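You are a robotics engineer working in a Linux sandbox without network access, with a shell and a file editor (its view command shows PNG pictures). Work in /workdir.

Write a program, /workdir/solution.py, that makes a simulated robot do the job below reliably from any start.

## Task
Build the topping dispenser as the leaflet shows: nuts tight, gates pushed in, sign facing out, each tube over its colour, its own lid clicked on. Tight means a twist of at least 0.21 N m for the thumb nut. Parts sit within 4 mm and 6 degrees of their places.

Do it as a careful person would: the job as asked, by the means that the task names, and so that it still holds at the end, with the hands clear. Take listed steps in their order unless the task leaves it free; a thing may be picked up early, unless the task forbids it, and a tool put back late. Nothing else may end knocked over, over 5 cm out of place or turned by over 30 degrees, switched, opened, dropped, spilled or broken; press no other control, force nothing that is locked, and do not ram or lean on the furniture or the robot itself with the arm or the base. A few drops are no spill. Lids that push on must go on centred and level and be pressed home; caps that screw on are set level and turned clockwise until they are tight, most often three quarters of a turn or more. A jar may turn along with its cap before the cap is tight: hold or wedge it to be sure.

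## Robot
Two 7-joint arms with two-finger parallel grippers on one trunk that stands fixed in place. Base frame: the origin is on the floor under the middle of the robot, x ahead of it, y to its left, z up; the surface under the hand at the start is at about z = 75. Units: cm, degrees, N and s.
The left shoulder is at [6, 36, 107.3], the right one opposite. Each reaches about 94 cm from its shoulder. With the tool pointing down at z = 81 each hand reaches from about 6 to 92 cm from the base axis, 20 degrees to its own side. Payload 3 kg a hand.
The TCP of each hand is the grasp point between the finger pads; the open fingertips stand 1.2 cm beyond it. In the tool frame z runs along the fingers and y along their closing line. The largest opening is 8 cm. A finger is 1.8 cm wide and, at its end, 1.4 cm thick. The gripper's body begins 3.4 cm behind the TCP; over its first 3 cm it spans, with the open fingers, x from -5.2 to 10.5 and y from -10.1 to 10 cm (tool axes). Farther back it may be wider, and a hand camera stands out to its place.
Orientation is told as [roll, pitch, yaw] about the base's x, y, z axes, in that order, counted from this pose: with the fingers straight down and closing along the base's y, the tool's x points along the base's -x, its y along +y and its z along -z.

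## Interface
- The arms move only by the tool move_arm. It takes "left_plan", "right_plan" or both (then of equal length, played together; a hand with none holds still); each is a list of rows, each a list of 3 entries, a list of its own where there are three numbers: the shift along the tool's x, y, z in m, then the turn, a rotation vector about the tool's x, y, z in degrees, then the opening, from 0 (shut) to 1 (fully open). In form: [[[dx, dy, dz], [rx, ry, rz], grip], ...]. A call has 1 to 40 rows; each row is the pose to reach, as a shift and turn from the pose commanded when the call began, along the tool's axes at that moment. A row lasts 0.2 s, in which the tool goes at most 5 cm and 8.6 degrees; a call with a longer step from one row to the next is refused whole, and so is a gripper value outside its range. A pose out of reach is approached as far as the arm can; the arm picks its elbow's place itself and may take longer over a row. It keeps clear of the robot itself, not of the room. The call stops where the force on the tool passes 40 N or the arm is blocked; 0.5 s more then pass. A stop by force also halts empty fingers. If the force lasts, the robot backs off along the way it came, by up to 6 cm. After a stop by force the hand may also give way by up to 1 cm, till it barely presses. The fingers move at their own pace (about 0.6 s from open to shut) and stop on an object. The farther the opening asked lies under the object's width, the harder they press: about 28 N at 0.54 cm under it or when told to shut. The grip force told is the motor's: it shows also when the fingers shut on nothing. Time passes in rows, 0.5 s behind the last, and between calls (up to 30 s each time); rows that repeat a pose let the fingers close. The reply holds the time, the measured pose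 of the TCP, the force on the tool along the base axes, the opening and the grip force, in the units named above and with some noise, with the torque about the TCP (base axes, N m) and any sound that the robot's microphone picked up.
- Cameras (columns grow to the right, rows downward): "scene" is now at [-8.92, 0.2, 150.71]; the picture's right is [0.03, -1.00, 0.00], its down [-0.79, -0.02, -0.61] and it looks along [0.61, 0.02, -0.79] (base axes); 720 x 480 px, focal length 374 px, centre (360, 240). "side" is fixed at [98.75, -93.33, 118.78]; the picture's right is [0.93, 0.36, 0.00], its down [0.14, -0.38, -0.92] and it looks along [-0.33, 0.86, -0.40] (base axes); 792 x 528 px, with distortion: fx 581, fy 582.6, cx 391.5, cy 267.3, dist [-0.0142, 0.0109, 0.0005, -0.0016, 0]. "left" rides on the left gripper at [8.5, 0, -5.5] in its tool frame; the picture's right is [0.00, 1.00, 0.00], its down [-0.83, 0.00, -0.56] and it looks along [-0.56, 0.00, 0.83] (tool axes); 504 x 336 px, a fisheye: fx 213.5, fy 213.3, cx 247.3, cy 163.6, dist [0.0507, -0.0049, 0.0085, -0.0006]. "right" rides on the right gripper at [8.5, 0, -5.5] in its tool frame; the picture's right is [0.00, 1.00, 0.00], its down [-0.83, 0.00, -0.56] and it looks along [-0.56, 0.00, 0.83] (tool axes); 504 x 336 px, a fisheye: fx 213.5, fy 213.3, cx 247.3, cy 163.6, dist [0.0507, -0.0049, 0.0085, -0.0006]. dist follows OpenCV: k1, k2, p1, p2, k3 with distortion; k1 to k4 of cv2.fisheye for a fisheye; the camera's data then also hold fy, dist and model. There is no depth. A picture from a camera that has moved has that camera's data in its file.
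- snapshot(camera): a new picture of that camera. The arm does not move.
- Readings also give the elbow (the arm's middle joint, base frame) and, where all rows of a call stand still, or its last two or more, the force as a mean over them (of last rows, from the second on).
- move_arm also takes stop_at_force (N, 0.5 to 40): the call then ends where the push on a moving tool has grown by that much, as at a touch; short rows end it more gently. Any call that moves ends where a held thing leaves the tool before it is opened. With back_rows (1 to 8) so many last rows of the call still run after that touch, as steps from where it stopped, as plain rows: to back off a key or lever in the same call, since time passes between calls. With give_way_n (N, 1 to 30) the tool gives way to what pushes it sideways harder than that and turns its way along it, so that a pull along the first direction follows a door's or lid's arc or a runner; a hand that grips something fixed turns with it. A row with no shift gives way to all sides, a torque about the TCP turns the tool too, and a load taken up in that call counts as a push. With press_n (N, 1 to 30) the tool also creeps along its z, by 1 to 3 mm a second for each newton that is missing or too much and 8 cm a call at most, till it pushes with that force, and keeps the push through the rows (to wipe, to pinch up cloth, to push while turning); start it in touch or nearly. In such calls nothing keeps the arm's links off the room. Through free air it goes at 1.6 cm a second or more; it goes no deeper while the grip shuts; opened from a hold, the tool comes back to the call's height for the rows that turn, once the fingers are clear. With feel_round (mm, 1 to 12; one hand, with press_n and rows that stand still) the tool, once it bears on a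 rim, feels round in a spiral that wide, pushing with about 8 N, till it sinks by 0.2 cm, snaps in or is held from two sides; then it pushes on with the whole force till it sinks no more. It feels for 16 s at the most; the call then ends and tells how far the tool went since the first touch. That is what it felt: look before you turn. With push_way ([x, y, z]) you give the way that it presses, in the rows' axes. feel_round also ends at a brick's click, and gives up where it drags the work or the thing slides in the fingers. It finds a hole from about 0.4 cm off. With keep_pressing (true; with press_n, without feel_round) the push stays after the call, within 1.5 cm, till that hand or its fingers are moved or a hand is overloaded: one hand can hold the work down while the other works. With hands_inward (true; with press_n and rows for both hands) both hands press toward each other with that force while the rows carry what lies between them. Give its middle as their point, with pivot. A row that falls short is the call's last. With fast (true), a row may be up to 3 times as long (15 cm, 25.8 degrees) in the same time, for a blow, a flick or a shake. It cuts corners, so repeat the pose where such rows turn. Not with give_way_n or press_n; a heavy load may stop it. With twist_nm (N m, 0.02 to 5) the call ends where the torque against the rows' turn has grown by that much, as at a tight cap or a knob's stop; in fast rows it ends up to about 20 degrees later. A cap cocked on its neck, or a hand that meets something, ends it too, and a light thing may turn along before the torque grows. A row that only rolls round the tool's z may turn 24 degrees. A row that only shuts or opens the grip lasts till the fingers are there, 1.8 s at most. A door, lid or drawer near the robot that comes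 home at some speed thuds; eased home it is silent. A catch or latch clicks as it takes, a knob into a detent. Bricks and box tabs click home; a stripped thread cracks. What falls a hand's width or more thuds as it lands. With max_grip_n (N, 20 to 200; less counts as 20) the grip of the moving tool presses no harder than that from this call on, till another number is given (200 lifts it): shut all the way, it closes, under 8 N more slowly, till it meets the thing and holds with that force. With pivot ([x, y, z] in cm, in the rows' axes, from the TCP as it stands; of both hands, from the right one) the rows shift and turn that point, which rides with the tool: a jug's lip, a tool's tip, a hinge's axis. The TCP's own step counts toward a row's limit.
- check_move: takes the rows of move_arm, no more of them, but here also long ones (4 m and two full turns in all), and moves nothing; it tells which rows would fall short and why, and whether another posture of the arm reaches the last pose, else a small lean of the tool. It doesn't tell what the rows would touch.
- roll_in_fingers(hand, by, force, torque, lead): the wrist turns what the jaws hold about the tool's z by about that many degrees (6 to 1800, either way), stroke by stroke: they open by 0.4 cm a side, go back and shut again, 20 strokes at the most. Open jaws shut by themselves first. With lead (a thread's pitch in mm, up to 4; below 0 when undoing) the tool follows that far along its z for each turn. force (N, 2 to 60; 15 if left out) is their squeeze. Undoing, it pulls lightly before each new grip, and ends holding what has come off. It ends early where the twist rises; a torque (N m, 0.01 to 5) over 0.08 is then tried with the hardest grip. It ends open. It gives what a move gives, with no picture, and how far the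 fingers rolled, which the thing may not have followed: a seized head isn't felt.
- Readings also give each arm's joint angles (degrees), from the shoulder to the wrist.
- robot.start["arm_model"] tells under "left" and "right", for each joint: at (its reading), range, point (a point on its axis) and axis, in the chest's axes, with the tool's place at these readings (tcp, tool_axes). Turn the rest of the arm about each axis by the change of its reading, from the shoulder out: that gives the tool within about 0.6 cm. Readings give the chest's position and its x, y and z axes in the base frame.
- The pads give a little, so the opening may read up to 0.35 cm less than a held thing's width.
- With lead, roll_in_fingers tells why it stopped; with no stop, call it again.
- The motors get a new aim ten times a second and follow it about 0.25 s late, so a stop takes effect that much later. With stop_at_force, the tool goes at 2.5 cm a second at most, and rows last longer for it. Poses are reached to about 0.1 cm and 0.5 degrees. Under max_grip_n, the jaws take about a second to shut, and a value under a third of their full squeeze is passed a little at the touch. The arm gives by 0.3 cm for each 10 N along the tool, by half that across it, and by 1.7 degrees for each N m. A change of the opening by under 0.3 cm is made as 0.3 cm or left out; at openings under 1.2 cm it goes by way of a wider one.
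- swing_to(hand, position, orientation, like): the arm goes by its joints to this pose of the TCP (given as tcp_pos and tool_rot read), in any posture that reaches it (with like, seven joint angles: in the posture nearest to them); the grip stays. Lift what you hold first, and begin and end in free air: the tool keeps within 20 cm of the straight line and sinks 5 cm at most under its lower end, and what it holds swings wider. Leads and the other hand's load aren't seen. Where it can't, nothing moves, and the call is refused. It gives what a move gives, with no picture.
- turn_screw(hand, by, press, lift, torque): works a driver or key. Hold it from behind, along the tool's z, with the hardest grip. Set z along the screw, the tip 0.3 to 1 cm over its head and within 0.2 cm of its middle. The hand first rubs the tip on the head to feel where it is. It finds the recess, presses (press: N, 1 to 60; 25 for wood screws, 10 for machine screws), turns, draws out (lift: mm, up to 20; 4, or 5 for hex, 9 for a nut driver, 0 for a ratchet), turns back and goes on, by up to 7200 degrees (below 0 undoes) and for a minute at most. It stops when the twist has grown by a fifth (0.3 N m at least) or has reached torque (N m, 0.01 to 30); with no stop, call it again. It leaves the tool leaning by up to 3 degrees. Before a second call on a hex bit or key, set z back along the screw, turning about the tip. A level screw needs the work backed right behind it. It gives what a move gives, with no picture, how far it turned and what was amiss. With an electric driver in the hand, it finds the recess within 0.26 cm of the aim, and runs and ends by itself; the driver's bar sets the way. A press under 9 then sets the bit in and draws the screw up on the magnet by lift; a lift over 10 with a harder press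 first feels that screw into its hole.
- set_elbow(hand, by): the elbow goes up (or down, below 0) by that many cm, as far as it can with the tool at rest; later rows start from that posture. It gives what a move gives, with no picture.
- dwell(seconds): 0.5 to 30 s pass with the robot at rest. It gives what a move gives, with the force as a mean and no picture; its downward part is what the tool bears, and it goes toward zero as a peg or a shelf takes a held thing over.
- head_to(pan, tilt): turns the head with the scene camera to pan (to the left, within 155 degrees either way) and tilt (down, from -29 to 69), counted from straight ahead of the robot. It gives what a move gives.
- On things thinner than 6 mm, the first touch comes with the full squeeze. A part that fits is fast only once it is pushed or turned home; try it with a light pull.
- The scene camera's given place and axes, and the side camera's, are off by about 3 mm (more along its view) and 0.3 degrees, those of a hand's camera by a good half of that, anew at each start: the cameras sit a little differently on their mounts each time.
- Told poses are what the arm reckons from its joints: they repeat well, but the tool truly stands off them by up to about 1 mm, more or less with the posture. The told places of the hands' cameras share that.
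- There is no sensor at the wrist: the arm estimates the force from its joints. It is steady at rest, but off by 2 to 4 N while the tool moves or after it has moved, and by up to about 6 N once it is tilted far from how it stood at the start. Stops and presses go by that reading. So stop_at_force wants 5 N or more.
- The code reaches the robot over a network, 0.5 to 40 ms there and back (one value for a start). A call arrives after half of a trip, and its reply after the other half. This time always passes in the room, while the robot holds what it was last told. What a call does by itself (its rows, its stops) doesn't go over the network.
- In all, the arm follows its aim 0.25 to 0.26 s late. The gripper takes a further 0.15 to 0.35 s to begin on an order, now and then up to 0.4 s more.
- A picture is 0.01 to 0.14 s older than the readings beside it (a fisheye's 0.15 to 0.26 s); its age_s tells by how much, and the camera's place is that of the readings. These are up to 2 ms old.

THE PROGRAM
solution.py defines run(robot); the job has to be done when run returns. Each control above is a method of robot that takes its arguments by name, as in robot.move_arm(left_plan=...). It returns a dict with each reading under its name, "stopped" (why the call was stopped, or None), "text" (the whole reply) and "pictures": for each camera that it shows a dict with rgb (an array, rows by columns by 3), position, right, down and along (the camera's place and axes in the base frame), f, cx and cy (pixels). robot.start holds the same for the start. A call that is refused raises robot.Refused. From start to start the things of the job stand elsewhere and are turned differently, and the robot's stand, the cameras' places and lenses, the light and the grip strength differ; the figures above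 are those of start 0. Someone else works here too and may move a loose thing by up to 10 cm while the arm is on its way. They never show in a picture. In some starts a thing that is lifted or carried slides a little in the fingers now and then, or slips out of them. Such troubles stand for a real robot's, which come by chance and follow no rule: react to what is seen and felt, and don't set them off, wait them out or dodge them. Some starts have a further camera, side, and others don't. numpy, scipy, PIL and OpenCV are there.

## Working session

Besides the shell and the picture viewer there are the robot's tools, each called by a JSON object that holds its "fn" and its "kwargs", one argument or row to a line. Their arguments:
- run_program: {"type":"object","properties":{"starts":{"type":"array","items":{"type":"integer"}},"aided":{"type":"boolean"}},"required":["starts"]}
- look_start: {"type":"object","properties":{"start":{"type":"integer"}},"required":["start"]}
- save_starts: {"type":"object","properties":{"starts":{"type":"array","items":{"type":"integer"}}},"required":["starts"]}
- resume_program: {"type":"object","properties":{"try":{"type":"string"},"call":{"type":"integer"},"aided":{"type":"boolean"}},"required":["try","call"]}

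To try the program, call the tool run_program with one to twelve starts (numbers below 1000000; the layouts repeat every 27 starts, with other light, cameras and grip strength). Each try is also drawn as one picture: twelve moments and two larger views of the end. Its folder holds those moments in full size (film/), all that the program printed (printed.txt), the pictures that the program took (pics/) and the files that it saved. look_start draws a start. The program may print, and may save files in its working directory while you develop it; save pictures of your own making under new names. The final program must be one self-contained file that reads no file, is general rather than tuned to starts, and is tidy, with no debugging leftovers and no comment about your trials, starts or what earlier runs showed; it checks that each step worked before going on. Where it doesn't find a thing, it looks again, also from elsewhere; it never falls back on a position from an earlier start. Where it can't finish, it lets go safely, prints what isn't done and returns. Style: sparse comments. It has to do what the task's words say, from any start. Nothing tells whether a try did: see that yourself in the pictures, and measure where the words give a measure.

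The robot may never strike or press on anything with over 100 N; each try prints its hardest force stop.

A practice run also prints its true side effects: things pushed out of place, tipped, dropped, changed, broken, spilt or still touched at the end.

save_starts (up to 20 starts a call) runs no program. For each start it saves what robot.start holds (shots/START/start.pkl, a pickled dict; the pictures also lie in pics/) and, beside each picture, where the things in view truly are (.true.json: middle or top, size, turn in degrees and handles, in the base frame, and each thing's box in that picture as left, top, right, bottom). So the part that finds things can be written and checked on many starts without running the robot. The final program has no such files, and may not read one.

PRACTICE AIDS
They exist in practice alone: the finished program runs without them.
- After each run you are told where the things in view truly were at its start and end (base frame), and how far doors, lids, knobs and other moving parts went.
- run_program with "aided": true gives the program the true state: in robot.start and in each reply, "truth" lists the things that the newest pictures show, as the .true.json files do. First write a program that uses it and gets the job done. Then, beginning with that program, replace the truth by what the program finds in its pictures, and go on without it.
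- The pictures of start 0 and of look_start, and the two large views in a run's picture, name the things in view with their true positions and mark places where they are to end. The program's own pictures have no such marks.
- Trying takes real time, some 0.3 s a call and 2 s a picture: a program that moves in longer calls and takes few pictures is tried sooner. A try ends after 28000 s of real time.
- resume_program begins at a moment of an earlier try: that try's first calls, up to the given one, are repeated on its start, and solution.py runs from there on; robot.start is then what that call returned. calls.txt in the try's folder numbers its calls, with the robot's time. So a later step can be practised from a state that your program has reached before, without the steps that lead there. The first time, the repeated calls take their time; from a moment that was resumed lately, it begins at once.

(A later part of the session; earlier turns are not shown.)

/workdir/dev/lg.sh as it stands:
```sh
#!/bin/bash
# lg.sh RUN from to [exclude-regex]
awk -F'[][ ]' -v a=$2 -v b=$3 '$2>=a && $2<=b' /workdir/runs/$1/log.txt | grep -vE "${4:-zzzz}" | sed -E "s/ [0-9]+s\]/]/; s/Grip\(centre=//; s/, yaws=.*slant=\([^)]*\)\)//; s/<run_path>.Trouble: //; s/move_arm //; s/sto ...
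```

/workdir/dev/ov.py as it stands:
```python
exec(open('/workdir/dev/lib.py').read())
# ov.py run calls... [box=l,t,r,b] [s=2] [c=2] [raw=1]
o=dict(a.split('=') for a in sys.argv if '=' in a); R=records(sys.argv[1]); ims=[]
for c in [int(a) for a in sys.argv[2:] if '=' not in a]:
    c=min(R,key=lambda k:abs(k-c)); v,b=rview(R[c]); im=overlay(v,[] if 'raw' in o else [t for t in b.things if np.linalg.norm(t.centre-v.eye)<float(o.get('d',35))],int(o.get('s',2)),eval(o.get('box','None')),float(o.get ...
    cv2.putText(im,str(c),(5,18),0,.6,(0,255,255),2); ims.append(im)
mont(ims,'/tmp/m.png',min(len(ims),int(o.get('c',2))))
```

View /tmp/m.png

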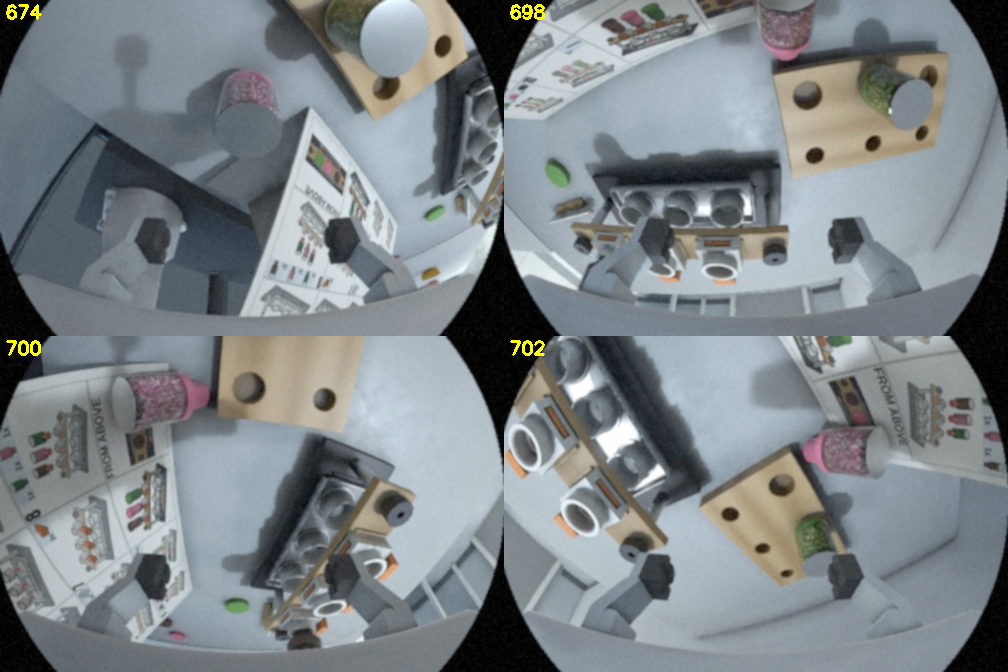

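```bash
cd /workdir && cat src/45_bench.py; sed -n 1,190p src/40_find.py
```

```text
LARGE = (STAND, RACK, BRIDGE, HOLDER, TRAY)
SMALL = (*LIDS, *(TUBE, GATE, CUP, VALVE) * 3, NUT, NUT)
SURE, SEEN, POSSIBLE, FAINT = 0.42, 0.3, 0.22, 0.15


class Bench:
    """What stands where on the table."""

    def __init__(self, views):
        sweep = Sweep(views, (15, -95), (118, 95))
        self.table = Thing(TABLE, sweep.proposals(TABLE, np.eye(4), 1, yaws=(-20, 20))[0][1])
        rim = apply(self.table.pose, TABLE.shape.skin)[:, :2]
        self.area = rim.min(0) - 2, rim.max(0) + 2
        sweep = Sweep(views, *self.area)
        leaflet = max(candidates(LEAFLET, [LEAFLET_LEAN], sweep, [], self.table, 8), key=lambda thing: thing.score)
        ends = [self.table.pose @ turn(z=yaw) @ shift(y=TABLE_HALF[1]) for yaw in (0, 180)]
        self.things = [leaflet, Thing(EASEL_FOOT, leaflet.pose @ inverse(LEAFLET_LEAN))]
        self.wall = Thing(WALL, min(ends, key=lambda end: self.clutter(end, views)))

    def clutter(self, end, views):
        """How much is to be seen beyond an end of the table. A wall shows nothing."""
        x, z = np.meshgrid(spread(-38, 38, 0.5), spread(11, 20, 3))
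        points = apply(end, np.dstack([x, 0 * x, z]))
        changes = []
        for view in views:
            pixels = view.project(points)
            seen = view.covers(pixels, 8) & view.unhidden(points.reshape(-1, 3), self.blockers()).reshape(x.shape)
            seen = cv2.erode(seen.astype(np.uint8), np.ones((1, 9), np.uint8)) > 0
            changes.extend(np.abs(np.diff(view.tones(pixels).mean(2)))[seen[:, 1:]] > 0.08)
        return np.mean(changes)

    @property
    def tall(self):
        return [self.wall, self.the(LEAFLET), *[thing for thing in self.every(TUBE, *LIDS) if thing.parent]]

    @property
    def loose(self):
        return [thing for thing in self.every(*SMALL) if not thing.parent]

    def blockers(self, *ignored):
        return [(thing.kind.shape, thing.pose) for thing in self.others(*ignored)]

    def others(self, *ignored):
        return [thing for thing in self.things if thing not in ignored]

    def every(self, *kinds):
        return [thing for thing in self.things if thing.kind in kinds]

    def the(self, kind):
        return self.every(kind)[0]

    def riders(self, thing):
        direct = [other for other in self.things if other.parent is thing]
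        return direct + [rider for other in direct for rider in self.riders(other)]

    def whole(self, thing):
        """The kind of a thing, with the shape that it has together with its riders."""
        members = [(each.kind.shape, inverse(thing.pose) @ each.pose) for each in [thing, *self.riders(thing)]]
        return replace(thing.kind, shape=Assembly(members)) if len(members) > 1 else thing.kind

    def relocate(self, thing, pose):
        change = pose @ inverse(thing.pose)
        for rider in self.riders(thing):
            rider.pose = change @ rider.pose
        thing.pose = pose

    def drop(self, thing):
        """Lowers a thing till it meets the table or another thing."""
        skin, others = thing.surface(300), self.others(thing, *self.riders(thing))
        depths = spread(0, skin[:, 2].min() - TABLE_Z, 0.2)
        met = (depth for depth in depths if any(other.distance(skin - depth * UP).min() < -0.1 for other in others))
        self.relocate(thing, raised(thing.pose, -next(met, depths[-1])))

    def search(self, wanted, views, known, area=None):
        """Looks for the wanted kinds (with repeats) between the known things. Returns what it found."""
        area, wanted, count, known = area or self.area, list(wanted), len(known), list(known)

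        def gather(kinds, sweep, tipped=False):
            return [thing for kind in dict.fromkeys(kinds) for thing in candidates(
                kind, [np.eye(4), *map(kind.resting, kind.tipped * tipped)], sweep, known, self.table,
                2 + 2 * wanted.count(kind))]

        sweep = Sweep(views, *area, [thing for thing in known if thing.kind not in (RACK, HOLDER)])
        for kind in [kind for kind in LARGE if kind in wanted]:
            accept(gather([kind], sweep), wanted, known, POSSIBLE)
        racked = [thing for rack in known if rack.kind is RACK for thing in in_rack(set(wanted), rack, sweep, known)]
        for tipped, least in ((False, SURE), (True, POSSIBLE)):
            if wanted:
                sweep = Sweep(views, *area, known)
                accept(racked + gather(wanted, sweep, tipped), wanted, known, least)
        for thing in known[count:]:
            sunk = thing.surface()[:, 2].min() - TABLE_Z
            thing.pose = raised(thing.pose, (RACK_FLOOR if thing in racked else 0) - sunk)
        return known[count:]

    def guesses(self, kind, views, known, centre, reach):
        """Places near a point where a kind may lie, on the table or on other things, the likeliest first."""
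        area = np.maximum(centre[:2] - reach, self.area[0]), np.minimum(centre[:2] + reach, self.area[1])
        rests, sweep = [np.eye(4), *map(kind.resting, kind.tipped)], Sweep(views, *area)
        found = candidates(kind, rests, Sweep(views, *area, known), known, self.table, 4)
        for thing in known:
            if thing.kind.deck and tilt_of(thing.pose) < 5 and kind.shape.radius < 8:
                found += candidates(kind, rests, sweep, known, thing, 2)
            if thing.kind is RACK:
                found += [each for each in in_rack({kind}, thing, sweep, known) if not overlaps(each, known)]
        return sorted(found, key=lambda thing: -thing.score)

    def free_spots(self, thing, near, reserved, step):
        """Places on the table for a thing, first the roomy ones that lie near the given points."""
        marks = [spread(6 - half, half - 6, step) for half in TABLE_HALF]
        points = apply(self.table.pose, list(itertools.product(*marks, [0])))
        others = [self.wall, *self.others(thing, *self.riders(thing)), *reserved]
        room = np.min([other.distance(points + 0.3 * UP) for other in others], 0) - min(thing.kind.shape.radius, 5)
        cost = np.maximum(6 - room, 0) ** 2 + sum(np.linalg.norm(points - point, axis=1) for point in near) / 3
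        return [points[k] for k in np.argsort(cost) if room[k] > 0.5]


# ---------------------------------------------------------------- finding things

class Sweep:
    """The edges and colours of several views, laid over each other level by level on a grid."""
    CELL = 0.35
    BINS = 12
    HEIGHT = 13

    def __init__(self, views, low, high, masked=()):
        self.views, self.low = views, np.array(low, float)
        self.size = np.ceil((high - self.low) / self.CELL).astype(int)
        self.masks = [view.plan_mask(masked) for view in views]
        self.planes = {}

    def blend(self, level, layer):
        total = np.int16(0)
        for view, mask in zip(self.views, self.masks):
            zoom = PLAN_FOCAL / max(view.eye[2] - TABLE_Z - level * self.CELL, 2)
            corner = (self.low - view.eye[:2]) * zoom + PLAN_HALF
            mapping = np.array([[zoom * self.CELL, 0, corner[1]], [0, zoom * self.CELL, corner[0]]])
            total = total + cv2.warpAffine(cv2.copyTo(view.plan[layer], mask), mapping, self.size[::-1].tolist(),
                                           flags=cv2.INTER_LINEAR | cv2.WARP_INVERSE_MAP)
        return total

    def plane(self, level, layer):
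        """In per cent, a colour's share, or for a number the evidence of edges that run that way."""
        planes = self.planes.setdefault(level, {})
        if not planes:
            planes["scale"] = 100 / (self.blend(level, "weight") + np.float32(8))
        if layer in COLOURS and layer not in planes:
            planes[layer] = (self.blend(level, layer) * planes["scale"]).astype(np.int8)
        elif layer not in planes:
            first, second = [part * planes["scale"] for part in cv2.split(self.blend(level, "edges"))]
            for k, angle in enumerate(np.linspace(0, 2 * np.pi, self.BINS, endpoint=False, dtype=np.float32)):
                planes[k] = (first * np.cos(angle) + second * np.sin(angle)).astype(np.int8)
        return planes[layer]

    def total(self, cells, layers, low, high):
        result = np.zeros(high - low, np.int16)
        for (x, y, level), layer in zip(cells.tolist(), layers):
            x0, y0 = low[0] + x, low[1] + y
            part = self.plane(level, layer)[max(x0, 0):max(high[0] + x, 0), max(y0, 0):max(high[1] + y, 0)]
            x0, y0 = max(-x0, 0), max(-y0, 0)
            result[x0:x0 + part.shape[0], y0:y0 + part.shape[1]] += part
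        return result / np.float32(100 * len(cells))

    def proposals(self, kind, rest, count, centre=None, reach=None, yaws=None):
        """The likeliest poses of a kind that lies as rest says, but anywhere and turned any way."""
        shape = kind.shape
        rest = shift(*-apply(rest, shape.centre)[:2]) @ rest
        edges, (spots, colours) = shape.outline(apply(inverse(rest), [0, 0, 60])), shape.painted(None, 60)
        top = apply(rest, shape.skin)[:, 2].min() + self.HEIGHT
        edges = thinned(edges[apply(rest, edges[:, :3])[:, 2] < top], 150)
        spots, colours = [part[apply(rest, spots)[:, 2] < top] for part in (spots, colours)]
        low, high = np.zeros(2, int), self.size
        if centre is not None:
            low, high = [np.clip((centre[:2] + side * reach - self.low) / self.CELL, 0, self.size).astype(int)
                         for side in SIDES]
            if (low == high).any():
                return []
        yaws = yaws or (0, max(kind.period, 1) if abs(rest[2, 2]) > 0.99 else 360)
        best, best_yaw = np.full(high - low, -1, np.float32), np.zeros(high - low, np.float32)
        for yaw in np.arange(*yaws, np.degrees(0.6 / shape.radius)):
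            pose = turn(z=yaw) @ rest
            ways = edges[:, 3:] @ pose[:3, :3].T
            bins = np.round(np.arctan2(ways[:, 1], ways[:, 0]) / np.pi * self.BINS).astype(int) % self.BINS
            score = self.total(np.round(apply(pose, edges[:, :3]) / self.CELL).astype(int), bins.tolist(), low, high)
            score *= 0.1 + self.total(np.round(apply(pose, spots) / self.CELL).astype(int), colours, low, high)
            best_yaw[score > best] = yaw
            np.maximum(best, score, out=best)
        peaks = np.argwhere(best == cv2.dilate(best, np.ones((7, 7), np.uint8)))
        peaks = peaks[np.argsort(-best[tuple(peaks.T)])[:count]]
        return [(best[x, y], shift(*self.low + (low + (x, y)) * self.CELL, TABLE_Z) @ turn(z=best_yaw[x, y]) @ rest)
                for x, y in peaks]


ON_TABLE = (0.4, 0.4, 0, 0, 0, 4)
LEANING = (0.4, 0.4, 0.4, 8, 8, 6)
GLOSSY = (STAND, NUT)


def best_views(shape, pose, views, blockers, count):
    points = apply(pose, thinned(shape.skin, 30))
    worth = [view.sees(points, blockers).mean() / np.linalg.norm(points.mean(0) - view.eye) for view in views]
    return [views[k] for k in np.argsort(worth)[::-1][:count] if worth[k] >= 0.3 * max(worth)]


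def colour_match(shape, pose, views, blockers):
    matches = []
    for view in views:
        points, colours = shape.painted(apply(inverse(pose), view.eye), 200)
        points = apply(pose, points)
        pixels, seen = view.project(points), view.sees(points, blockers)
        for colour in set(colours):
            chosen = seen & (colours == colour)
            if chosen.any():
                matches.extend(likeness(colour, view.tones(pixels[None, chosen]))[0])
    return sum(matches) / (len(matches) + 2)


def examine(kind, guess, views, others, sigma=ON_TABLE, **search):
    """Fits a kind near a guess. The thing's score tells how well it matches the pictures."""
    blockers = [(other.kind.shape, other.pose) for other in others]
    views = best_views(kind.shape, guess, views, blockers, 4 if kind.shape.radius < 8 else 8)
    guesses = [guess] + [guess @ twin for twin in kind.twins if sigma is ON_TABLE]
    pose, edges = max((fit(kind.shape, each, views, sigma, blockers, **search) for each in guesses), key=lambda f: f[1])
    glare = ramp(edges, 0.5, 0.9) if kind in GLOSSY else 0
    return Thing(kind, pose, edges * max(colour_match(kind.shape, pose, views, blockers), glare) ** 0.5)


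def overlaps(thing, others, depth=0.25):
    for other in others:
        if other.kind in (RACK, HOLDER) and thing.pose[2, 3] > TABLE_Z + 0.4 and tilt_of(thing.pose) < 5:
            continue
        if other.kind is LEAFLET and other.distance(thing.surface()).min() < 0:
            return True
        offset = np.linalg.norm(thing.centre - other.centre)
        if offset < thing.kind.shape.radius + other.kind.shape.radius:
            for first, second in ((thing, other), (other, thing)):
                distances = first.distance(second.surface(400))
                if offset < 2.2 or distances.min() < -depth or (distances < 0).mean() > 0.5 * depth:
                    return True
    return False


def candidates(kind, rests, sweep, known, ground, count):
    """Examines the likeliest places of a kind on the table or on another thing, for each way that it may lie."""
    found, level = [], ground.pose[2, 3] + ground.kind.deck
    for rest in rests:
        proposals = sweep.proposals(kind, raised(rest, level - TABLE_Z), 60, ground.centre, ground.kind.shape.radius)
        things = (Thing(kind, pose) for _, pose in proposals)
        free = (thing for thing in things
                if ground.distance(np.r_[thing.centre[:2], level]) < 0.3 and not overlaps(thing, known, 0.6))
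        found += [examine(kind, thing.pose, sweep.views, known) for thing in itertools.islice(free, count)]
    return found


def leaning(thing, views, known):
    """The thing as it was found, or tilted if that matches the pictures much better."""
    seen = thing
    for _ in range(3):
        seen = examine(thing.kind, seen.pose, views, known, LEANING, reach=15, about=thing.kind.shape.centre, starts=200)
    sound = seen.surface()[:, 2].min() > TABLE_Z - 0.3 and not overlaps(seen, known, 0.6)
    return seen if sound and seen.score > thing.score + 0.12 else thing


def in_rack(kinds, rack, sweep, known):
    found = []
    for kind, (x, y, _, floor) in itertools.product(kinds & {TUBE, VALVE}, RACK_HOLES):
        for _, pose in sweep.proposals(kind, shift(z=floor), 1, apply(rack.pose, (x, y, 0)), 1):
            found.append(examine(kind, pose, sweep.views, known))
    return found


def on_table(table, points, border=0.0):
    return (np.abs(apply(inverse(table.pose), points)[..., :2]) < TABLE_HALF - border).all()


def accept(found, wanted, known, least):
    """Moves the best of the found things that don't run into each other from wanted to known."""
    for thing in sorted(found, key=lambda thing: -thing.score):
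        if thing.score >= least and thing.kind in wanted and not overlaps(thing, known):
            wanted.remove(thing.kind)
            known.append(thing)


def colourfulness(sign, views, blockers):
    """The evidence that the sign's front shows a pink and a green label; below zero where it is seen blank."""
    points, total = apply(sign, [[(middle + x, -0.25, 1.8) for x in spread(-2.4, 2.4, 0.2)] for middle in (0, 6)]), 0
    for view in views:
        pink, green = view.tones(view.project(points)) @ [1, -1, 0]
        seen = view.sees(points[0], blockers) & view.sees(points[1], blockers)
        total += max(-unit(view.eye - sign[:3, 3]) @ sign[:3, 1], 0) ** 2 * (pink - green - 0.17) @ seen
    return total


def pinkness(tube, views, others):
    """Ranks a tube's filling from green (low) to pink (high). The wall is clear only where seen face on."""
    blockers = [(other.kind.shape, other.pose) for other in others if other is not tube]
    wall = np.vstack([circle(0, 0, z, 2.5, 0.5)[:, :3] for z in (3.6, 4.6, 5.6, 6.6)])
    points, normals = apply(tube.pose, wall), wall * [0.4, 0.4, 0] @ tube.pose[:3, :3].T
    values, weights = [], []
    for view in views:
        way, pixels = view.eye - points, view.project(points)
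        facing = np.maximum((way * normals).sum(1) / np.linalg.norm(way, axis=1), 0)
        weights.append(facing ** 4 * view.sees(points, blockers) + 1e-9)
        values.append(view.tones(pixels[None])[0] @ [0.75, -1.25, 0.5])
    return np.average(values, weights=weights)
```

```bash
cd /workdir && sed -n 1,225p src/30_view.py
```

```text
# ---------------------------------------------------------------- pictures and edge fitting

PLAN_FOCAL, PLAN_HALF = 170, 290
COLOURS = ("grey", "black", "filled", "orange", "wood", *FLAVOURS)
FILLINGS = {"black": 1, "pink": 1, "green": 1, "wood": 0.5}  # a tube's wall mirrors what it stands on


def ramp(value, zero, one):
    return np.clip((value - zero) / (one - zero), 0, 1)


def likeness(colour, tone):
    """How well tones (logarithms of RGB over the table's grey) match a named colour."""
    red, green, blue = tone[..., 0], tone[..., 1], tone[..., 2]
    redness, yellowness, light = red - green, (red + green) / 2 - blue, (red + green + blue) / 3
    hue, chroma = np.degrees(np.arctan2(yellowness, redness)), np.hypot(redness, yellowness)
    if colour == "grey":
        return ramp(chroma, 0.34, 0.22) * ramp(light, -1.1, -0.6)
    if colour == "black":
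        return ramp(chroma, 0.3, 0.18) * ramp(light, -0.15, -0.55)
    if colour == "filled":
        return np.max([share * likeness(name, tone) for name, share in FILLINGS.items()], axis=0)
    low, high, least = {"pink": (-25, 20, 0.25), "brown": (25, 65, 0.12), "orange": (40, 75, 0.65),
                        "wood": (55, 88, 0.28), "green": (98, 170, 0.25)}[colour]
    match = ramp(hue, low - 10, low) * ramp(hue, high + 10, high) * ramp(chroma, 0.55 * least, least)
    if colour == "orange":
        return match * ramp(redness, 0.25, 0.36)
    return match * ramp(light, -0.1, -0.45) if colour == "brown" else match


def fingertip_edges():
    """The sharp edges of the open hand's black pads, in the tool frame."""
    ends = [((0.88, 4.15, 1.0), (0.88, 4.7, 1.0)), ((0.88, 4.917, 0.9), (0.88, 4.933, -0.35)),
            ((0.6, 4.771, -0.55), (-0.7, 4.765, -0.55)), ((-0.88, 4.1, -0.48), (-0.88, 4.6, -0.48))]
    return np.vstack([segment(*np.array(pair) * (1, side, 1), 0.1) for side in SIDES for pair in ends])


PADS = Shape([], [fingertip_edges()], step=0.2)


@lru_cache(maxsize=None)
def hand_outline(gap):
    solids = [Box(span(2.6), span(10.3), (-10, -3.2))]
    for side in SIDES:
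        solids += [Box(span(1.1), (side * (gap / 2 - 0.1), side * (gap / 2 + 1.6)), (-1, 1.35)),
                   Box(span(1.3), (side * gap / 2, side * (gap / 2 + 2.6)), (-3.4, -0.3))]
    return Shape(solids)


class View:
    """A picture from a hand's fisheye camera."""

    def __init__(self, picture, tool, mount, gap, grey=None):
        self.tool, self.pose, self.hand = tool, tool @ mount, hand_outline(round(gap, 1))
        self.focal = np.array([picture["f"], picture["fy"]], np.float32)
        self.middle = np.array([picture["cx"], picture["cy"]], np.float32)
        self.lens = np.array([*picture["dist"][::-1], 1], np.float32)
        self.rgb = cv2.GaussianBlur(np.asarray(picture["rgb"], np.float32), (0, 0), 0.6)
        self.grey = np.median(self.rgb[:200, 80:-80], axis=(0, 1)) if grey is None else grey
        self.carried = []

    def in_tool_frame(self):
        view = copy.copy(self)
        view.tool, view.pose, view.carried = np.eye(4), inverse(self.tool) @ self.pose, []
        return view

    def remount(self, correction):
        self.pose = self.pose @ correction
        vars(self).pop("plan", None)

    @property
    def eye(self):
        return self.pose[:3, 3]

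    def pixels(self, local):
        off_axis = np.hypot(local[..., 0], local[..., 1]) + 1e-6
        angle = np.minimum(np.arctan2(off_axis, local[..., 2]), 1.6)
        scale = angle * np.polyval(self.lens, angle * angle) / off_axis
        return local[..., :2] * scale[..., None] * self.focal + self.middle

    def project(self, points):
        return self.pixels(apply(inverse(self.pose), points))

    def covers(self, pixels, border=3):
        height, width = self.rgb.shape[:2]
        offset = (pixels - self.middle) / self.focal
        return ((pixels[..., 0] > border) & (pixels[..., 0] < width - 1 - border) & (pixels[..., 1] > border)
                & (pixels[..., 1] < height - 1 - border)
                & (np.hypot(offset[..., 0], offset[..., 1]) < 1.15 - border / self.focal[0]))

    def unhidden(self, points, blockers):
        keep = np.ones(len(points), bool)
        for shape, pose in [(self.hand, self.tool), *self.carried, *blockers]:
            way, offset = points - self.eye, apply(pose, shape.centre) - self.eye
            nearest = way * np.clip(way @ offset / (way ** 2).sum(1), 0, 1)[:, None]
            close = keep & (np.linalg.norm(nearest - offset, axis=1) < shape.radius)
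            if close.any():
                keep[close] = ~shape.hides(apply(inverse(pose), points[close]), apply(inverse(pose), self.eye))
        return keep

    def sees(self, points, blockers):
        return self.covers(self.project(points)) & self.unhidden(points, blockers)

    def tones(self, pixels):
        rgb = cv2.remap(self.rgb, pixels.astype(np.float32), None, cv2.INTER_LINEAR)
        return np.log((rgb + 12) / (self.grey + 12))

    def plan_mask(self, things):
        mask = np.ones((2 * PLAN_HALF, 2 * PLAN_HALF), np.uint8)
        for thing in things:
            for corners in thing.kind.shape.hulls:
                rays = apply(thing.pose, corners) - self.eye
                pixels = rays[:, 1::-1] / np.maximum(-rays[:, 2:], 1) * PLAN_FOCAL + PLAN_HALF
                cv2.fillConvexPoly(mask, cv2.convexHull(np.round(pixels).astype(np.int32)), 0)
        return cv2.erode(mask, None, iterations=2)

    @cached_property
    def plan(self):
        """The picture's colours and edges as if the camera had looked straight down, weighted by steepness."""
        marks = (np.arange(2 * PLAN_HALF, dtype=np.float32) - PLAN_HALF) / PLAN_FOCAL
        rays = np.stack(np.broadcast_arrays(marks[:, None], marks, np.float32(-1)), -1)
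        pixels = self.pixels(rays @ self.pose[:3, :3].astype(np.float32))
        few = rays[2::4, 2::4]
        hidden = ~self.unhidden(self.eye + 30 * few.reshape(-1, 3), [])
        hidden = cv2.dilate(hidden.reshape(few.shape[:2]).astype(np.uint8), None).repeat(4, 0).repeat(4, 1)
        weight, tones = (self.covers(pixels) & (hidden == 0)) / (rays ** 2).sum(-1) ** 2, self.tones(pixels)
        layers = {colour: (likeness(colour, tones) * weight * 255 + 0.5).astype(np.uint8) for colour in COLOURS}
        along_x, along_y = [cv2.Scharr(tones, -1, k, 1 - k) / 32 for k in (0, 1)]
        doubled = np.dstack([(along_y ** 2 - along_x ** 2).mean(2), (-2 * along_x * along_y).mean(2)])
        doubled *= (255 * weight / (np.linalg.norm(doubled, axis=2) + 0.02 ** 2))[..., None]
        return dict(layers, weight=(255 * weight + 0.5).astype(np.uint8), edges=np.round(doubled).astype(np.int16))


class Matches:
    """The image edges that lie near the visible edges of a shape."""

    def __init__(self, view, shape, pose, reach, blockers=()):
        edges = PADS.lines[0] if shape is PADS else shape.outline(apply(inverse(pose), view.eye))
        points = apply(pose, edges[:, :3])
        pixels = view.project(points)
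        along = view.project(apply(pose, edges[:, :3] + 0.02 * edges[:, 3:6])) - pixels
        length = np.linalg.norm(along, axis=1) + 1e-9
        keep = view.covers(pixels, reach + 2)
        keep &= length > 0.3 * 0.02 * view.focal[0] / np.linalg.norm(points - view.eye, axis=1)
        if shape is not PADS:
            keep[keep] = view.unhidden(points[keep], blockers)
        self.view, self.edges, self.pixels = view, edges[keep], pixels[keep]
        along = along[keep] / length[keep, None]
        self.normals = along[:, ::-1] * [1, -1]
        self.weight = np.minimum(1, length[keep] / 0.02 * shape.step / 4)
        self.offsets = self.gains = self.merits = np.zeros((0, 2 + reach // 3))
        if keep.any():
            self._scan(along, reach)

    def _scan(self, along, reach):
        steps = np.arange(-reach - 1, reach + 1.01, 0.5)
        grid = self.pixels[:, None] + steps[:, None] * self.normals[:, None]
        profile = np.mean([cv2.remap(self.view.rgb, (grid + side * along[:, None]).astype(np.float32), None,
                                     cv2.INTER_CUBIC) for side in (-1.2, 0, 1.2)], axis=0)
        slope = np.sqrt(((profile[:, 2:] - profile[:, :-2]) ** 2).mean(2))
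        left, mid, right = slope[:, :-2], slope[:, 1:-1], slope[:, 2:]
        peak = (mid > left) & (mid >= right)
        offsets = steps[2:-2] + np.where(peak, 0.25 * (left - right) / (left - 2 * mid + right - 1e-9), 0)
        power = np.where(peak, mid / (1.5 + 0.015 * profile[:, 2:-2].mean(2)), 0) ** 2
        gains = self.weight[:, None] * power / (power + 1 + 0.1 * cv2.dilate(power, np.ones((1, 13), np.uint8)))
        strongest = np.argsort(-power, axis=1)[:, :self.offsets.shape[1]]
        self.offsets, self.gains, self.merits = [np.take_along_axis(values, strongest, 1)
                                                 for values in (offsets, gains, gains * (power / 25) ** 0.3)]

    def across(self, pixels):
        return ((pixels - self.pixels) * self.normals).sum(1)

    def trust(self, moved=0.0, width=1.0):
        return (self.gains * np.exp(-0.5 * ((self.offsets.T - moved).T / width) ** 2)).max(1)


def settle(matches, moved, sigma, prior, widths, starts=1, scatter=1.0):
    """Robust least squares, from some starts, for the change that puts model edges on image edges.

    moved(change) gives the edge points' movements across their edges, one array for each Matches.
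    """
    free = np.flatnonzero(sigma)
    base = np.concatenate(moved(0 * sigma))
    jacobian = np.column_stack([(np.concatenate(moved(0.01 * sigma * np.eye(len(sigma))[k])) - base) / 0.01
                                for k in free])
    offsets = np.concatenate([match.offsets for match in matches]) - base[:, None]
    merits = 0.5 * np.concatenate([match.merits for match in matches])
    if starts > 1 and len(base) > 300:
        jacobian, offsets, merits = [thinned(rows, 300) for rows in (jacobian, offsets, merits * len(base) / 300)]
    centre, rows = prior[free] / sigma[free], np.arange(len(offsets))
    changes = np.random.default_rng(0).normal(0, scatter, (starts, len(free))) * np.linspace(0, 1, starts)[:, None] ** 0.5
    for width in np.repeat(widths, 3):
        misses = (offsets / width).astype(np.float32) - (changes @ jacobian.T / width).astype(np.float32)[..., None]
        pulls = merits.astype(np.float32) * np.exp(-0.5 * np.minimum(misses ** 2, 50))
        trust, target = pulls.max(2), offsets[rows, pulls.argmax(2)]
        scores = trust.sum(1) - (changes - centre) ** 2 @ np.full(len(free), 0.5)
        weighted = trust[:, None] * jacobian.T
        changes = np.linalg.solve(weighted @ jacobian + np.eye(len(free)),
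                                  weighted @ target[..., None] + centre[:, None])[..., 0]
    change = 0 * sigma
    change[free] = changes[scores.argmax()] * sigma[free]
    return change


def agreement(matches, width=1.0):
    return sum(match.trust(width=width).sum() for match in matches) / (sum(match.weight.sum() for match in matches) + 3)


def fit(shape, guess, views, sigma, blockers=(), reach=6, about=(0, 0, 0), starts=1, own_axes=False):
    """Refines a pose by its edges, turning it about one of its points. Also gives the share of the edges found."""
    pose = guess = guess @ shift(*about)
    back, axes = inverse(shift(*about)), np.kron(np.eye(2), guess[:3, :3] if own_axes else np.eye(3))
    rounds = (reach, [3, 2, 1.2][:2 + (starts > 1)], starts, 1), (6, [1.8, 1.2, 0.9], 1 + starts // 6, 0.2), (4, [1, 0.7], 1, 0)
    for search, *options in rounds:
        matches = [Matches(view, shape, pose @ back, search, blockers) for view in views]

        def moved(change):
            return [match.across(match.view.project(apply(nudged(pose, axes @ change) @ back, match.edges[:, :3])))
                    for match in matches]

        pose = nudged(pose, axes @ settle(matches, moved, np.array(sigma, float), difference(pose, guess) @ axes, *options))
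    return pose @ back, agreement([Matches(view, shape, pose @ back, 4, blockers) for view in views])
```

```bash
cd /workdir && grep -n "thumb nut" runs/039_start130/log.txt | sed -E 's/Grip\(centre=//; s/, yaws=.*slant=\([^)]*\)\)//' | cut -c1-170 | head -14;  W=200 dev/lg.sh 039_start130 335 347 "refit (stand|bridge)" | head -30
```

```text
17:[35 167s]   refit thumb nut (82.76 37.10 75.00|0.0 t0.0) [0.03 0.   0.   0.   0.   0.  ] 0.61
19:[35 169s]   refit thumb nut (89.82 22.38 75.00|0.0 t0.0) [0.03 0.04 0.   0.   0.   0.01] 0.63
206:[272 788s] STEP 7 thumb nut
207:[272 789s]  take thumb nut (82.76 37.10 75.00|0.0 t0.0) left (0, 0, 1.95), width=2.95 lean 0 2.83
210:[275 797s]   refit thumb nut (82.79 37.14 75.00|0.0 t0.0) [0.03 0.04 0.   0.   0.   0.  ] 0.58
214:[277 799s]   refit thumb nut (82.79 37.13 75.00|0.0 t0.0) [ 0.   -0.01  0.    0.    0.    0.01] 0.66
258:[335 1075s] STEP 8 thumb nut
259:[335 1077s]  take thumb nut (89.79 22.37 75.00|0.0 t0.0) left (0, 0, 1.95), width=2.95 lean 20 4.09
262:[339 1085s]   refit thumb nut (89.81 22.36 75.00|0.0 t0.0) [ 0.02 -0.01  0.    0.    0.    0.01] 0.64
264:[341 1087s]   refit thumb nut (89.39 22.45 75.00|0.0 t0.0) [-0.43  0.09  0.    0.    0.   -0.  ] 0.00
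266:[347 1100s]   searched thumb nut [89.81 22.36 75.89] [('(94.82 17.14 76.43|139.8 t90.0)', 0.36), ('(95.33 18.15 76.77|0.0 t180.0)', 0.32), ('(95.19 18.14 75.00|-0.0 t
267:[347 1100s] TROUBLE there is no way to take the thumb nut
271:[356 1119s] TROUBLE there is no way to take the thumb nut
275:[365 1138s] TROUBLE there is no way to take the thumb nut
[335] touched 0.10
[335] STEP 8 thumb nut
[335] take thumb nut (89.79 22.37 75.00|0.0 t0.0) left (0, 0, 1.95), width=2.95 lean 20 4.09
[338] {max_grip_n: 200} left [89.73, 22.36, 88.38] F [0.6, -0.9, -2.2] gap 7.96 stops so far: 1, the hardest at 40 N
[339] refit slide gate (79.39 23.06 75.00|0.0 t0.0) [0. 0. 0. 0. 0. 0.] 0.00
[339] refit thumb nut (89.81 22.36 75.00|0.0 t0.0) [ 0.02 -0.01 0. 0. 0. 0.01] 0.64
[341] refit slide gate (79.46 23.12 75.00|1.4 t0.0) [0.07 0.05 0. 0. 0. 1.37] 0.45
[341] refit thumb nut (89.39 22.45 75.00|0.0 t0.0) [-0.43 0.09 0. 0. 0. -0. ] 0.00
[347] refit slide gate (79.47 23.03 75.00|0.6 t0.0) [ 0.02 -0.09 0. 0. 0. -0.73] 0.60
[347] searched thumb nut [89.81 22.36 75.89] [((94.82 17.14 76.43|139.8 t90.0), 0.36), ((95.33 18.15 76.77|0.0 t180.0), 0.32), ((95.19 18.14 75.00|-0.0 t0.0), 0.31), ((89.79 22.32 75.00|0.0 t0.0), 0.0
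[347] TROUBLE there is no way to take the thumb nut
```

```bash
cd /workdir && grep -n "STEP [23] " runs/039_start131/log.txt;  W=190 dev/lg.sh 039_start131 160 215 "refit (bridge)" | head -70
```

```text
119:[163 620s] STEP 2 crumb tray
140:[187 692s] STEP 3 cup
[163] refit stand (46.69 9.06 75.00|114.6 t0.0) [-1.23 -0.58 0. 0. 0. -5.42] 0.32
[163] STEP 2 crumb tray
[163] take crumb tray (43.07 -53.23 75.00|0.0 t0.0) right (0, 3.6, 2.15), width=0.3 lean 10 3.79
[166] refit thumb nut (49.10 -44.21 75.00|0.0 t0.0) [0.02 0.03 0. 0. 0. 0. ] 0.77
[166] refit crumb tray (43.07 -53.22 75.00|-0.1 t0.0) [-0. 0.01 0. 0. 0. -0.07] 0.65
[168] refit thumb nut (49.19 -44.15 75.00|0.0 t0.0) [ 0.09 0.06 0. 0. 0. -0. ] 0.78
[168] refit crumb tray (43.12 -53.17 75.00|-0.0 t0.0) [0.05 0.05 0. 0. 0. 0.04] 0.63
[171] {stop: 6} right [43.14, -49.6, 77.18] F [1.3, -1.7, 1.8] gap 1.88 
[173] gripped 0.26 42.5 [ 1.7 -1.7 2.4] [ 0.05 -0.05 0.03 -0. -0.1 -0.07]
[178] hold [ 0.02 -0.01] 0.57 gap 0.26
[180] hold [-0. 0.] 0.56 gap 0.26
[181] {max_grip_n: 200, stop: 12} right [42.82, 7.42, 80.12] F [0.4, 0.3, -3.0] gap 0.26 
[183] {stop: 7} right [42.71, 7.39, 79.43] F [0.3, -1.4, 2.1] gap 0.26 stopped in row 6 (right hand): the force on the tool changed by as much as was asked; the commanded pose now lies on th
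[183] short 0.67
[184] {press_n: 12, feel_round: 3, push_way: [-0.17, 0.01, 0.99]} right [42.16, 7.35, 78.78] F [2.6, 0.6, 0.3] gap 0.26 the right tool went since the first touch: [-0.55, -0.04, -0.6] | stop
[184] felt 0.12 [-0.3 0.52 0.61 1.3 -3.37 1.45]
[187] seated [-0.4 0.04 0.28 1.22 -2.85 -1.08] 0.63
[187] STEP 3 cup
[187] take cup (72.02 27.76 75.00|0.0 t0.0) left (0, 0, 2.95), width=4.9 lean 0 1.26
[190] swing_to {hand: right, position: [46.0, -50.0, 112.0], orientation: [0, 0, 0], like: [-19.29, -23.69, 0.0, 135.39, 0.0, 68.3, -19.29]} right [45.94, -50.04, 111.99] F [1.1, 0.0, -3.2] 
[192] refit green lid (84.27 28.29 75.00|-0.0 t0.0) [-0.08 -0.02 0. 0. 0. -0. ] 0.74
[192] refit cup (61.35 21.82 75.00|-0.0 t0.0) [ 0.21 0.07 0. -0. 0. -0. ] 0.69
[192] refit cup (71.97 27.73 75.00|0.0 t0.0) [-0.05 -0.03 0. 0. 0. 0.01] 0.76
[194] refit green lid (84.21 28.27 75.00|-0.0 t0.0) [-0.07 -0.02 0. 0. 0. 0. ] 0.74
[194] refit cup (61.35 21.81 75.00|-0.0 t0.0) [ 0. -0.01 0. -0. 0. -0.02] 0.60
[194] refit cup (71.91 27.72 75.00|0.0 t0.0) [-0.06 -0. 0. 0. 0. 0. ] 0.61
[197] {stop: 6} left [71.9, 27.65, 77.89] F [-0.2, 1.2, -1.1] gap 6.47 
[199] gripped 4.84 20.0 [-0.3 1.1 -1.4] [-0.02 0.01 -0.03 0.1 -0. -0.13]
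[204] hold [ 0.08 -0.02] 0.51 gap 4.84
[204] refit crumb tray (45.55 8.94 76.60|112.5 t0.0) [-0.5 0.16 0. 0. 0. -2.11] 0.56
[206] hold [-0. 0.01] 0.50 gap 4.84
[206] refit crumb tray (45.32 8.84 76.60|113.8 t0.0) [-0.23 -0.09 0. 0. 0. 1.36] 0.57
[207] {max_grip_n: 200, stop: 12} left [48.39, 1.9, 81.19] F [-0.2, 0.0, 0.0] gap 4.81 
[210] {stop: 7} left [48.35, 1.87, 80.34] F [-0.4, 0.1, -0.7] gap 4.81 stopped in row 7 (left hand): the force on the tool changed by as much as was asked; the commanded pose now lies on the
[210] short 0.42
[211] {press_n: 12, feel_round: 3, push_way: [0.0, 0.01, 1.0]} left [48.29, 1.52, 80.29] F [-1.3, 0.9, 8.2] gap 4.81 the left tool went since the first touch: [-0.07, -0.35, -0.06]
[211] felt 0.37 [0.16 0.32 0.05 0. 0. 0. ]
[214] hold [-0.1 0. ] 0.55 gap 4.81
[214] refit crumb tray (45.54 8.77 76.60|111.7 t0.0) [ 0.21 -0.07 0. 0. 0. -2.12] 0.62
```

```bash
cd /workdir && cat dev/lib.py | cut -c1-220 | head -70; sed -n 150,241p src/20_parts.py
```

```text
import os; os.environ.update(OPENBLAS_NUM_THREADS="1")
import sys,glob,json,time; sys.path.insert(0,'/workdir/dev')
from cam import load
from mont import mont
for _f in sorted(glob.glob('/workdir/src/[0-9]*.py')): exec(compile(open(_f).read(),_f,'exec'))
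exec(open('/workdir/dev/harness.py').read())
NAMES={'dispenser stand':STAND,'crumb tray':TRAY,'dispenser bridge':BRIDGE,'topping sign':SIGN,'topping cup':CUP,'valve body':VALVE,'slide gate':GATE,'chocolate chip tube':TUBE,'sprinkle tube':TUBE,'pistachio tube':TUBE}
def truth(s):
    th=[]
    for f in sorted(glob.glob(f'/workdir/shots/{s}/pics/*.true.json')):
        for t in json.load(open(f))['things']:
            if not any(u['name']==t['name'] and u.get('centre')==t.get('centre') for u in th): th.append(t)
    return th
MOUNT=shift(8.5,0,-5.5)@turn(y=-34.2)@turn(z=90)
def fview(f,gap=8.):
    p=load(f); told=np.eye(4); told[:3]=np.column_stack([p[k] for k in("right","down","along","position")])
    m=shift(*([-.11,-.03,.03] if 'left' in f else [.04,.02,.06]))@MOUNT
    v=View(p,told@inverse(m),m,gap); v.name=f; return v
def sviews(s):
    vs=[fview(f) for f in sorted(glob.glob(f'/workdir/runs/008_start{s}/pics/*t.png')+glob.glob(f'/workdir/runs/01[01]_start{s}/pics/*t.png')) if '000_' not in f]
    for h in('left','right'):
        own=[v for v in vs if h in v.name]; align_with_fingertips(own); g=np.median([v.grey for v in own],0)
        for v in own: v.grey=g
    return vs
SS=(0,1,2,4,5,9,12,14,18,21,23,26)
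def bench(s): return undump(pickle.load(open(f'/workdir/benches/{s}.pkl','rb')))
COL={'stand':(0,0,0),'crumb tray':(150,150,150),'bridge':(60,150,200),'cup':(200,200,200),'thumb nut':(40,40,40),'valve body':(200,120,80),'slide gate':(0,120,255),'tube':(160,60,160),'brown lid':(30,60,100),'pink lid':(
def plot(b,title='',k=3.6,ghosts=()):
    c=b.table.pose[:2,3]; W,H=int(128*k),int(86*k); im=np.full((H,W,3),255,'u1')
    px=lambda p:np.round(np.stack([W/2-(p[...,1]-c[1])*k,H/2-(p[...,0]-c[0])*k],-1)).astype('i4')
    for t in [b.table,b.wall]+b.every(EASEL_FOOT)+[t for t in b.things if t.kind is not EASEL_FOOT]:
        for h in t.kind.shape.hulls: cv2.fillConvexPoly(im,cv2.convexHull(px(apply(t.pose,h))),COL.get(t.kind.name,(0,0,220)))
        if t.kind is STAND: cv2.line(im,*map(tuple,px(apply(t.pose,[(-9,-5,0),(9,-5,0)])).tolist()),(255,255,255),1)
    for t in ghosts: cv2.polylines(im,[cv2.convexHull(px(apply(t.pose,t.kind.shape.hulls[0])))],True,(0,0,255))
    for y in(-36,36): cv2.circle(im,tuple(px(np.array([6,y])).tolist()),int(80*k),(255,180,180))
    cv2.putText(im,str(title),(20,18),0,.6,(0,0,255),2); return im
class FakeRobot:
    Refused=KeyError
    def __init__(s): s.start=pickle.load(open('/workdir/shots/0/start.pkl','rb'))
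def offline(b):
    rig=Rig(FakeRobot()); rig.bench=b
    for h in rig.hands: rig.reply[h.name+'_tcp_pos']=h.rest[:3,3].tolist(); rig.reply[h.name+'_tool_rot']=[0,0,0]
    return rig,Planner(rig)
def records(run):
    d=glob.glob(f'/workdir/runs/{run}')[0]; out={}
    with open(d+'/views.pkl','rb') as f:
        while True:
            try: r=pickle.load(f)
            except EOFError: break
            r['dir']=d; out[r['call']]=r
    return out
def unpickled(f):
    with open(f,'rb') as f:
        while True:
            try: yield pickle.load(f)
            except EOFError: return
@lru_cache(3)
def _jpgs(f): return dict(unpickled(f))
def rview(r):
    p=dict(_jpgs(r['dir']+'/jpg_%02d.pkl'%(r['call']//100))[r['call']]); p['rgb']=cv2.imdecode(np.frombuffer(p['jpg'],'u1'),1)[...,::-1]
    v=View(p,r['tool'],r['mount'],r['gap'],r['grey']); v.truth=p['truth']
    return v,(undump(r['things']) if r['things'] else None)
def grid(v,pose,axis,at,a0,a1,b0,b1,s,gamma=1.,tick=1.):
    i,j={'z':(0,1),'y':(0,2),'x':(1,2)}[axis]; a,b=np.meshgrid(np.arange(a0,a1,1/s),np.arange(b1,b0,-1/s)); Q=np.full(a.shape+(3,),float(at)); Q[...,i]=a; Q[...,j]=b
    im=cv2.remap(v.rgb[...,::-1].copy(),v.project(apply(pose,Q)).astype('f4'),None,cv2.INTER_CUBIC); im=(255*np.clip(im/255,0,1)**gamma).astype('u1')
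    A,B=[np.arange(np.ceil(l/tick)*tick,h,tick) for l,h in((a0,a1),(b0,b1))]
    for a in A:
        for b in B: cv2.circle(im,(int(round((a-a0)*s)),int(round((b1-b)*s))),1,(0,0,255),-1)
        cv2.putText(im,'%g'%a,(int((a-a0)*s)-4,10),0,0.35,(0,0,255))
    for b in B: cv2.putText(im,'%g'%b,(0,int((b1-b)*s)+3),0,0.35,(0,0,255))
def lid_shape(colour):
    return Shape([Round((0, 0.7), 2.79, colour, bore=2.5), Round((0.7, 1.37), 2.79, colour)], step=0.2)


def holder_shape():
    rails = [Box(span(6), (side * 0.35, side * 0.94), (0.56, 1.56), "wood") for side in SIDES]
    return Shape([Box(span(6), span(2.2), (0, 0.56), "wood")] + rails)


def outline_shape(top):
    return Shape([Box(span(15.7), span(2.8, ROW_Y), (POST_TOP, 12.4)), Box(span(10.4), span(2.8, ROW_Y), (12.4, top))],
                 step=2)


def axial_grips(width, *heights, yaws=(0,)):
    return tuple(Grip((0, 0, z), width, yaws, 0.3 * k) for k, z in enumerate(heights))


def round_grips(width, *heights):
    """Grips on the axis, and one short of it for a part that is hard to reach."""
    return axial_grips(width, *heights) + (Grip((0.9, 0, heights[1]), width, (0,), 5, 1.6, (30, 60), True),)


def turning_grips(width, *heights):
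    """Slanted grips just short of the axis, with which a flat round part can be stood on its rim."""
    return tuple(Grip((0.3 * side, 0, z), width, (0,), 1, 1.6, tuple(sorted((38 * side, 150 * side))), True)
                 for z in heights for side in SIDES)


def makeshift_grips(thing):
    """Level grips from all sides on a part as it lies. It may turn as the fingers shut."""
    skin, rotation, grips = thing.surface(), thing.pose[:3, :3], []
    grid = np.stack(np.meshgrid(*map(spread, skin.min(0), skin.max(0), [0.12] * 3)), -1).reshape(-1, 3)
    body = grid[thing.distance(grid) < 0.05] - thing.pose[:3, 3]
    low, high = body[:, 2].min(), body[:, 2].max()
    for tips, yaw in itertools.product((high - 0.9, (low + high) / 2 - 0.45), range(0, 180, 15)):
        upper = body[body[:, 2] > tips] @ turn(z=yaw)[:3, :3]
        middle = upper[:, 0].mean()
        x, y, z = upper[np.abs(upper[:, 0] - middle) < 0.9].T
        width, core = np.ptp(y), y[(np.abs(x - middle) < 0.3) & (z > tips + 0.3)]
        if width < 7 and len(core) and np.ptp(y[z > tips + 0.3]) > width - 0.15:
            centre = apply(turn(z=yaw), (middle, y.min() + width / 2, tips + 1.25))
            grips.append(Grip(tuple(centre), width, (yaw, yaw + 180), 3 * (width - np.ptp(core)), min(1.6, 8 - width),
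                              (-52, 52), True, tuple(rotvec(rotation.T))))
    return grips


ON_SIDE, UPSIDE_DOWN = turn(x=90), turn(x=180)
ACROSS = (90, 270)
STAND = Kind("stand", stand_shape(), deck=BASE_TOP)
TRAY = Kind("crumb tray", tray_shape(), 180,
            tuple(Grip((x, 3.6, z), 0.3, (0, 180), z + abs(x)) for x in (0, -4, 4, -8, 8) for z in (1.95, 2.15)),
            deck=TRAY_FLOOR)
BRIDGE = Kind("bridge", bridge_shape(), 180,
              axial_grips(5.6, 1.4, 1.7) + tuple(Grip((x, 0, z), 5.54, ACROSS, z + x / 4, 0.66)
                                                for x in (0, PITCH) for z in (2.46, 2.6, 2.7)),
              leads=((-POST_X, 0, 0), (POST_X, 0, 0)), deck=1.2)
CUP = Kind("cup", cup_shape(), 0, round_grips(4.9, 2.95, 3.25, 2.0, 1.3), (ON_SIDE, UPSIDE_DOWN), (15, 30, 105))
NUT = Kind("thumb nut", Shape([Round((0.4, NUT_HEIGHT), 1.46, "black", bore=0.39), Round((0, 0.4), 0.9)], step=0.2), 0,
           axial_grips(2.95, 1.6, 1.95) + turning_grips(2.95, 1.7, 0.1), (ON_SIDE, UPSIDE_DOWN), (15, 30, 105))
VALVE = Kind("valve body", valve_shape(), 180,
             (Grip((0, 0, 5.5), 4.1, range(0, 180, 15), pitches=(0, 0)), Grip((0, 0, 5.72), 4.1, range(0, 180, 15), 0.3),
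              Grip((0, 0, 3.7), 4.8, (90,), -3), Grip((0, 0, 3.7), 5.0, cost=-3),
              Grip((0, 0, 2.3), 4.8, (90,), 2, rough=True)),
             tuple(turn(*axis) for tilt in (56, 90, 103) for axis in ((tilt, 0), (0, tilt))) + (UPSIDE_DOWN,),
             twins=(turn(z=90),))
GATE = Kind("slide gate", gate_shape(), 360,
            (Grip((0, -2.9, 2.0), 2.8, ACROSS), Grip((0, -2.5, 1.9), 2.8, ACROSS, 0.3),
             Grip((0, -3.4, 2.0), 2.8, ACROSS, 1.5), Grip((0, -2.52, 2.4), 1.35, (0, 180), 0.5),
             *[Grip((0.5 * side, -2.52, 2.4), 1.35, (0, 180), 2, rough=True) for side in SIDES],
             *[Grip((0, -1.4, z), 2.8, ACROSS, 2, rough=True) for z in (1.7, 0.2)]),
            (turn(y=90), turn(y=-90), turn(x=90), turn(x=-160)), (15, 30, 70), ((-1.4, 3.2, 0), (1.4, 3.2, 0)))
TUBE = Kind("tube", tube_shape(), 0, round_grips(5.0, 7.4, 8.4, 6.0, 4.6), (ON_SIDE,))
LIDS = [Kind(f"{colour} lid", lid_shape(colour), 0, round_grips(5.6, 1.4, 1.7) + turning_grips(5.6, -0.3),
             (ON_SIDE, UPSIDE_DOWN), (15, 30)) for colour in FLAVOURS]
SIGN = Kind("sign", sign_shape(), 360, (Grip((0, 0, 2.6), 0.4, (0, 180)),), (turn(x=90), turn(x=-90)))
HOLDER = Kind("sign holder", holder_shape(), 360,
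              tuple(Grip((0, 0, z), 1.9, (0, 180), cost, pitches=(-20, 20)) for z, cost in ((1.95, 0), (2.2, 0.5))))
IN_HOLDER = shift(z=0.6)
RACK_FLOOR = 0.65
RACK_HOLES = [(8.2 * k, y, radius, RACK_FLOOR) for k in COLUMNS for y, radius in ((4, 1.64), (-4, 1.25))]
RACK = Kind("rack", Shape([Box(span(11.5), span(7), (0, 2.75), "wood", holes=RACK_HOLES)]), deck=2.75)
LEAFLET = Kind("leaflet", Shape([Box(span(21), (0, 0.1), (0.5, 30.5), "grey")],
                                [segment((x, 0, 1.3), (x, 0, 27.4), 0.6) for x in (-10.1, 0, 10.1)]
                                + [segment((-20, 0, z), (20, 0, z), 0.6) for z in (10, 18.7, 27.4)], step=0.6))
LEAFLET_LEAN = turn(x=-30)
EASEL_FOOT = Kind("easel", Shape([Box(span(21), (0, 18.5), (0, 0.5))], step=1), deck=0.5)
TABLE_HALF = np.array([40.5, 60.0])
TABLE = Kind("table", Shape([Box(*map(span, TABLE_HALF), (-0.1, 0), "grey")], step=1.5), 180, deck=0)
ELBOW_ROOM = Kind("room for a hand", Shape([Round((-5, 10), 11)], step=3))
HALF_BUILT, BUILT = Kind("half a dispenser", outline_shape(13.9)), Kind("dispenser", outline_shape(22.4))
WALL = Kind("wall", Shape([Box(span(150), (0, 40), (0, 100))], step=10))
```

```bash
cd /workdir && python dev/ov.py 039_start130 341 343 345 347 s=1 c=2 raw=1
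```

```text
(no output)
```

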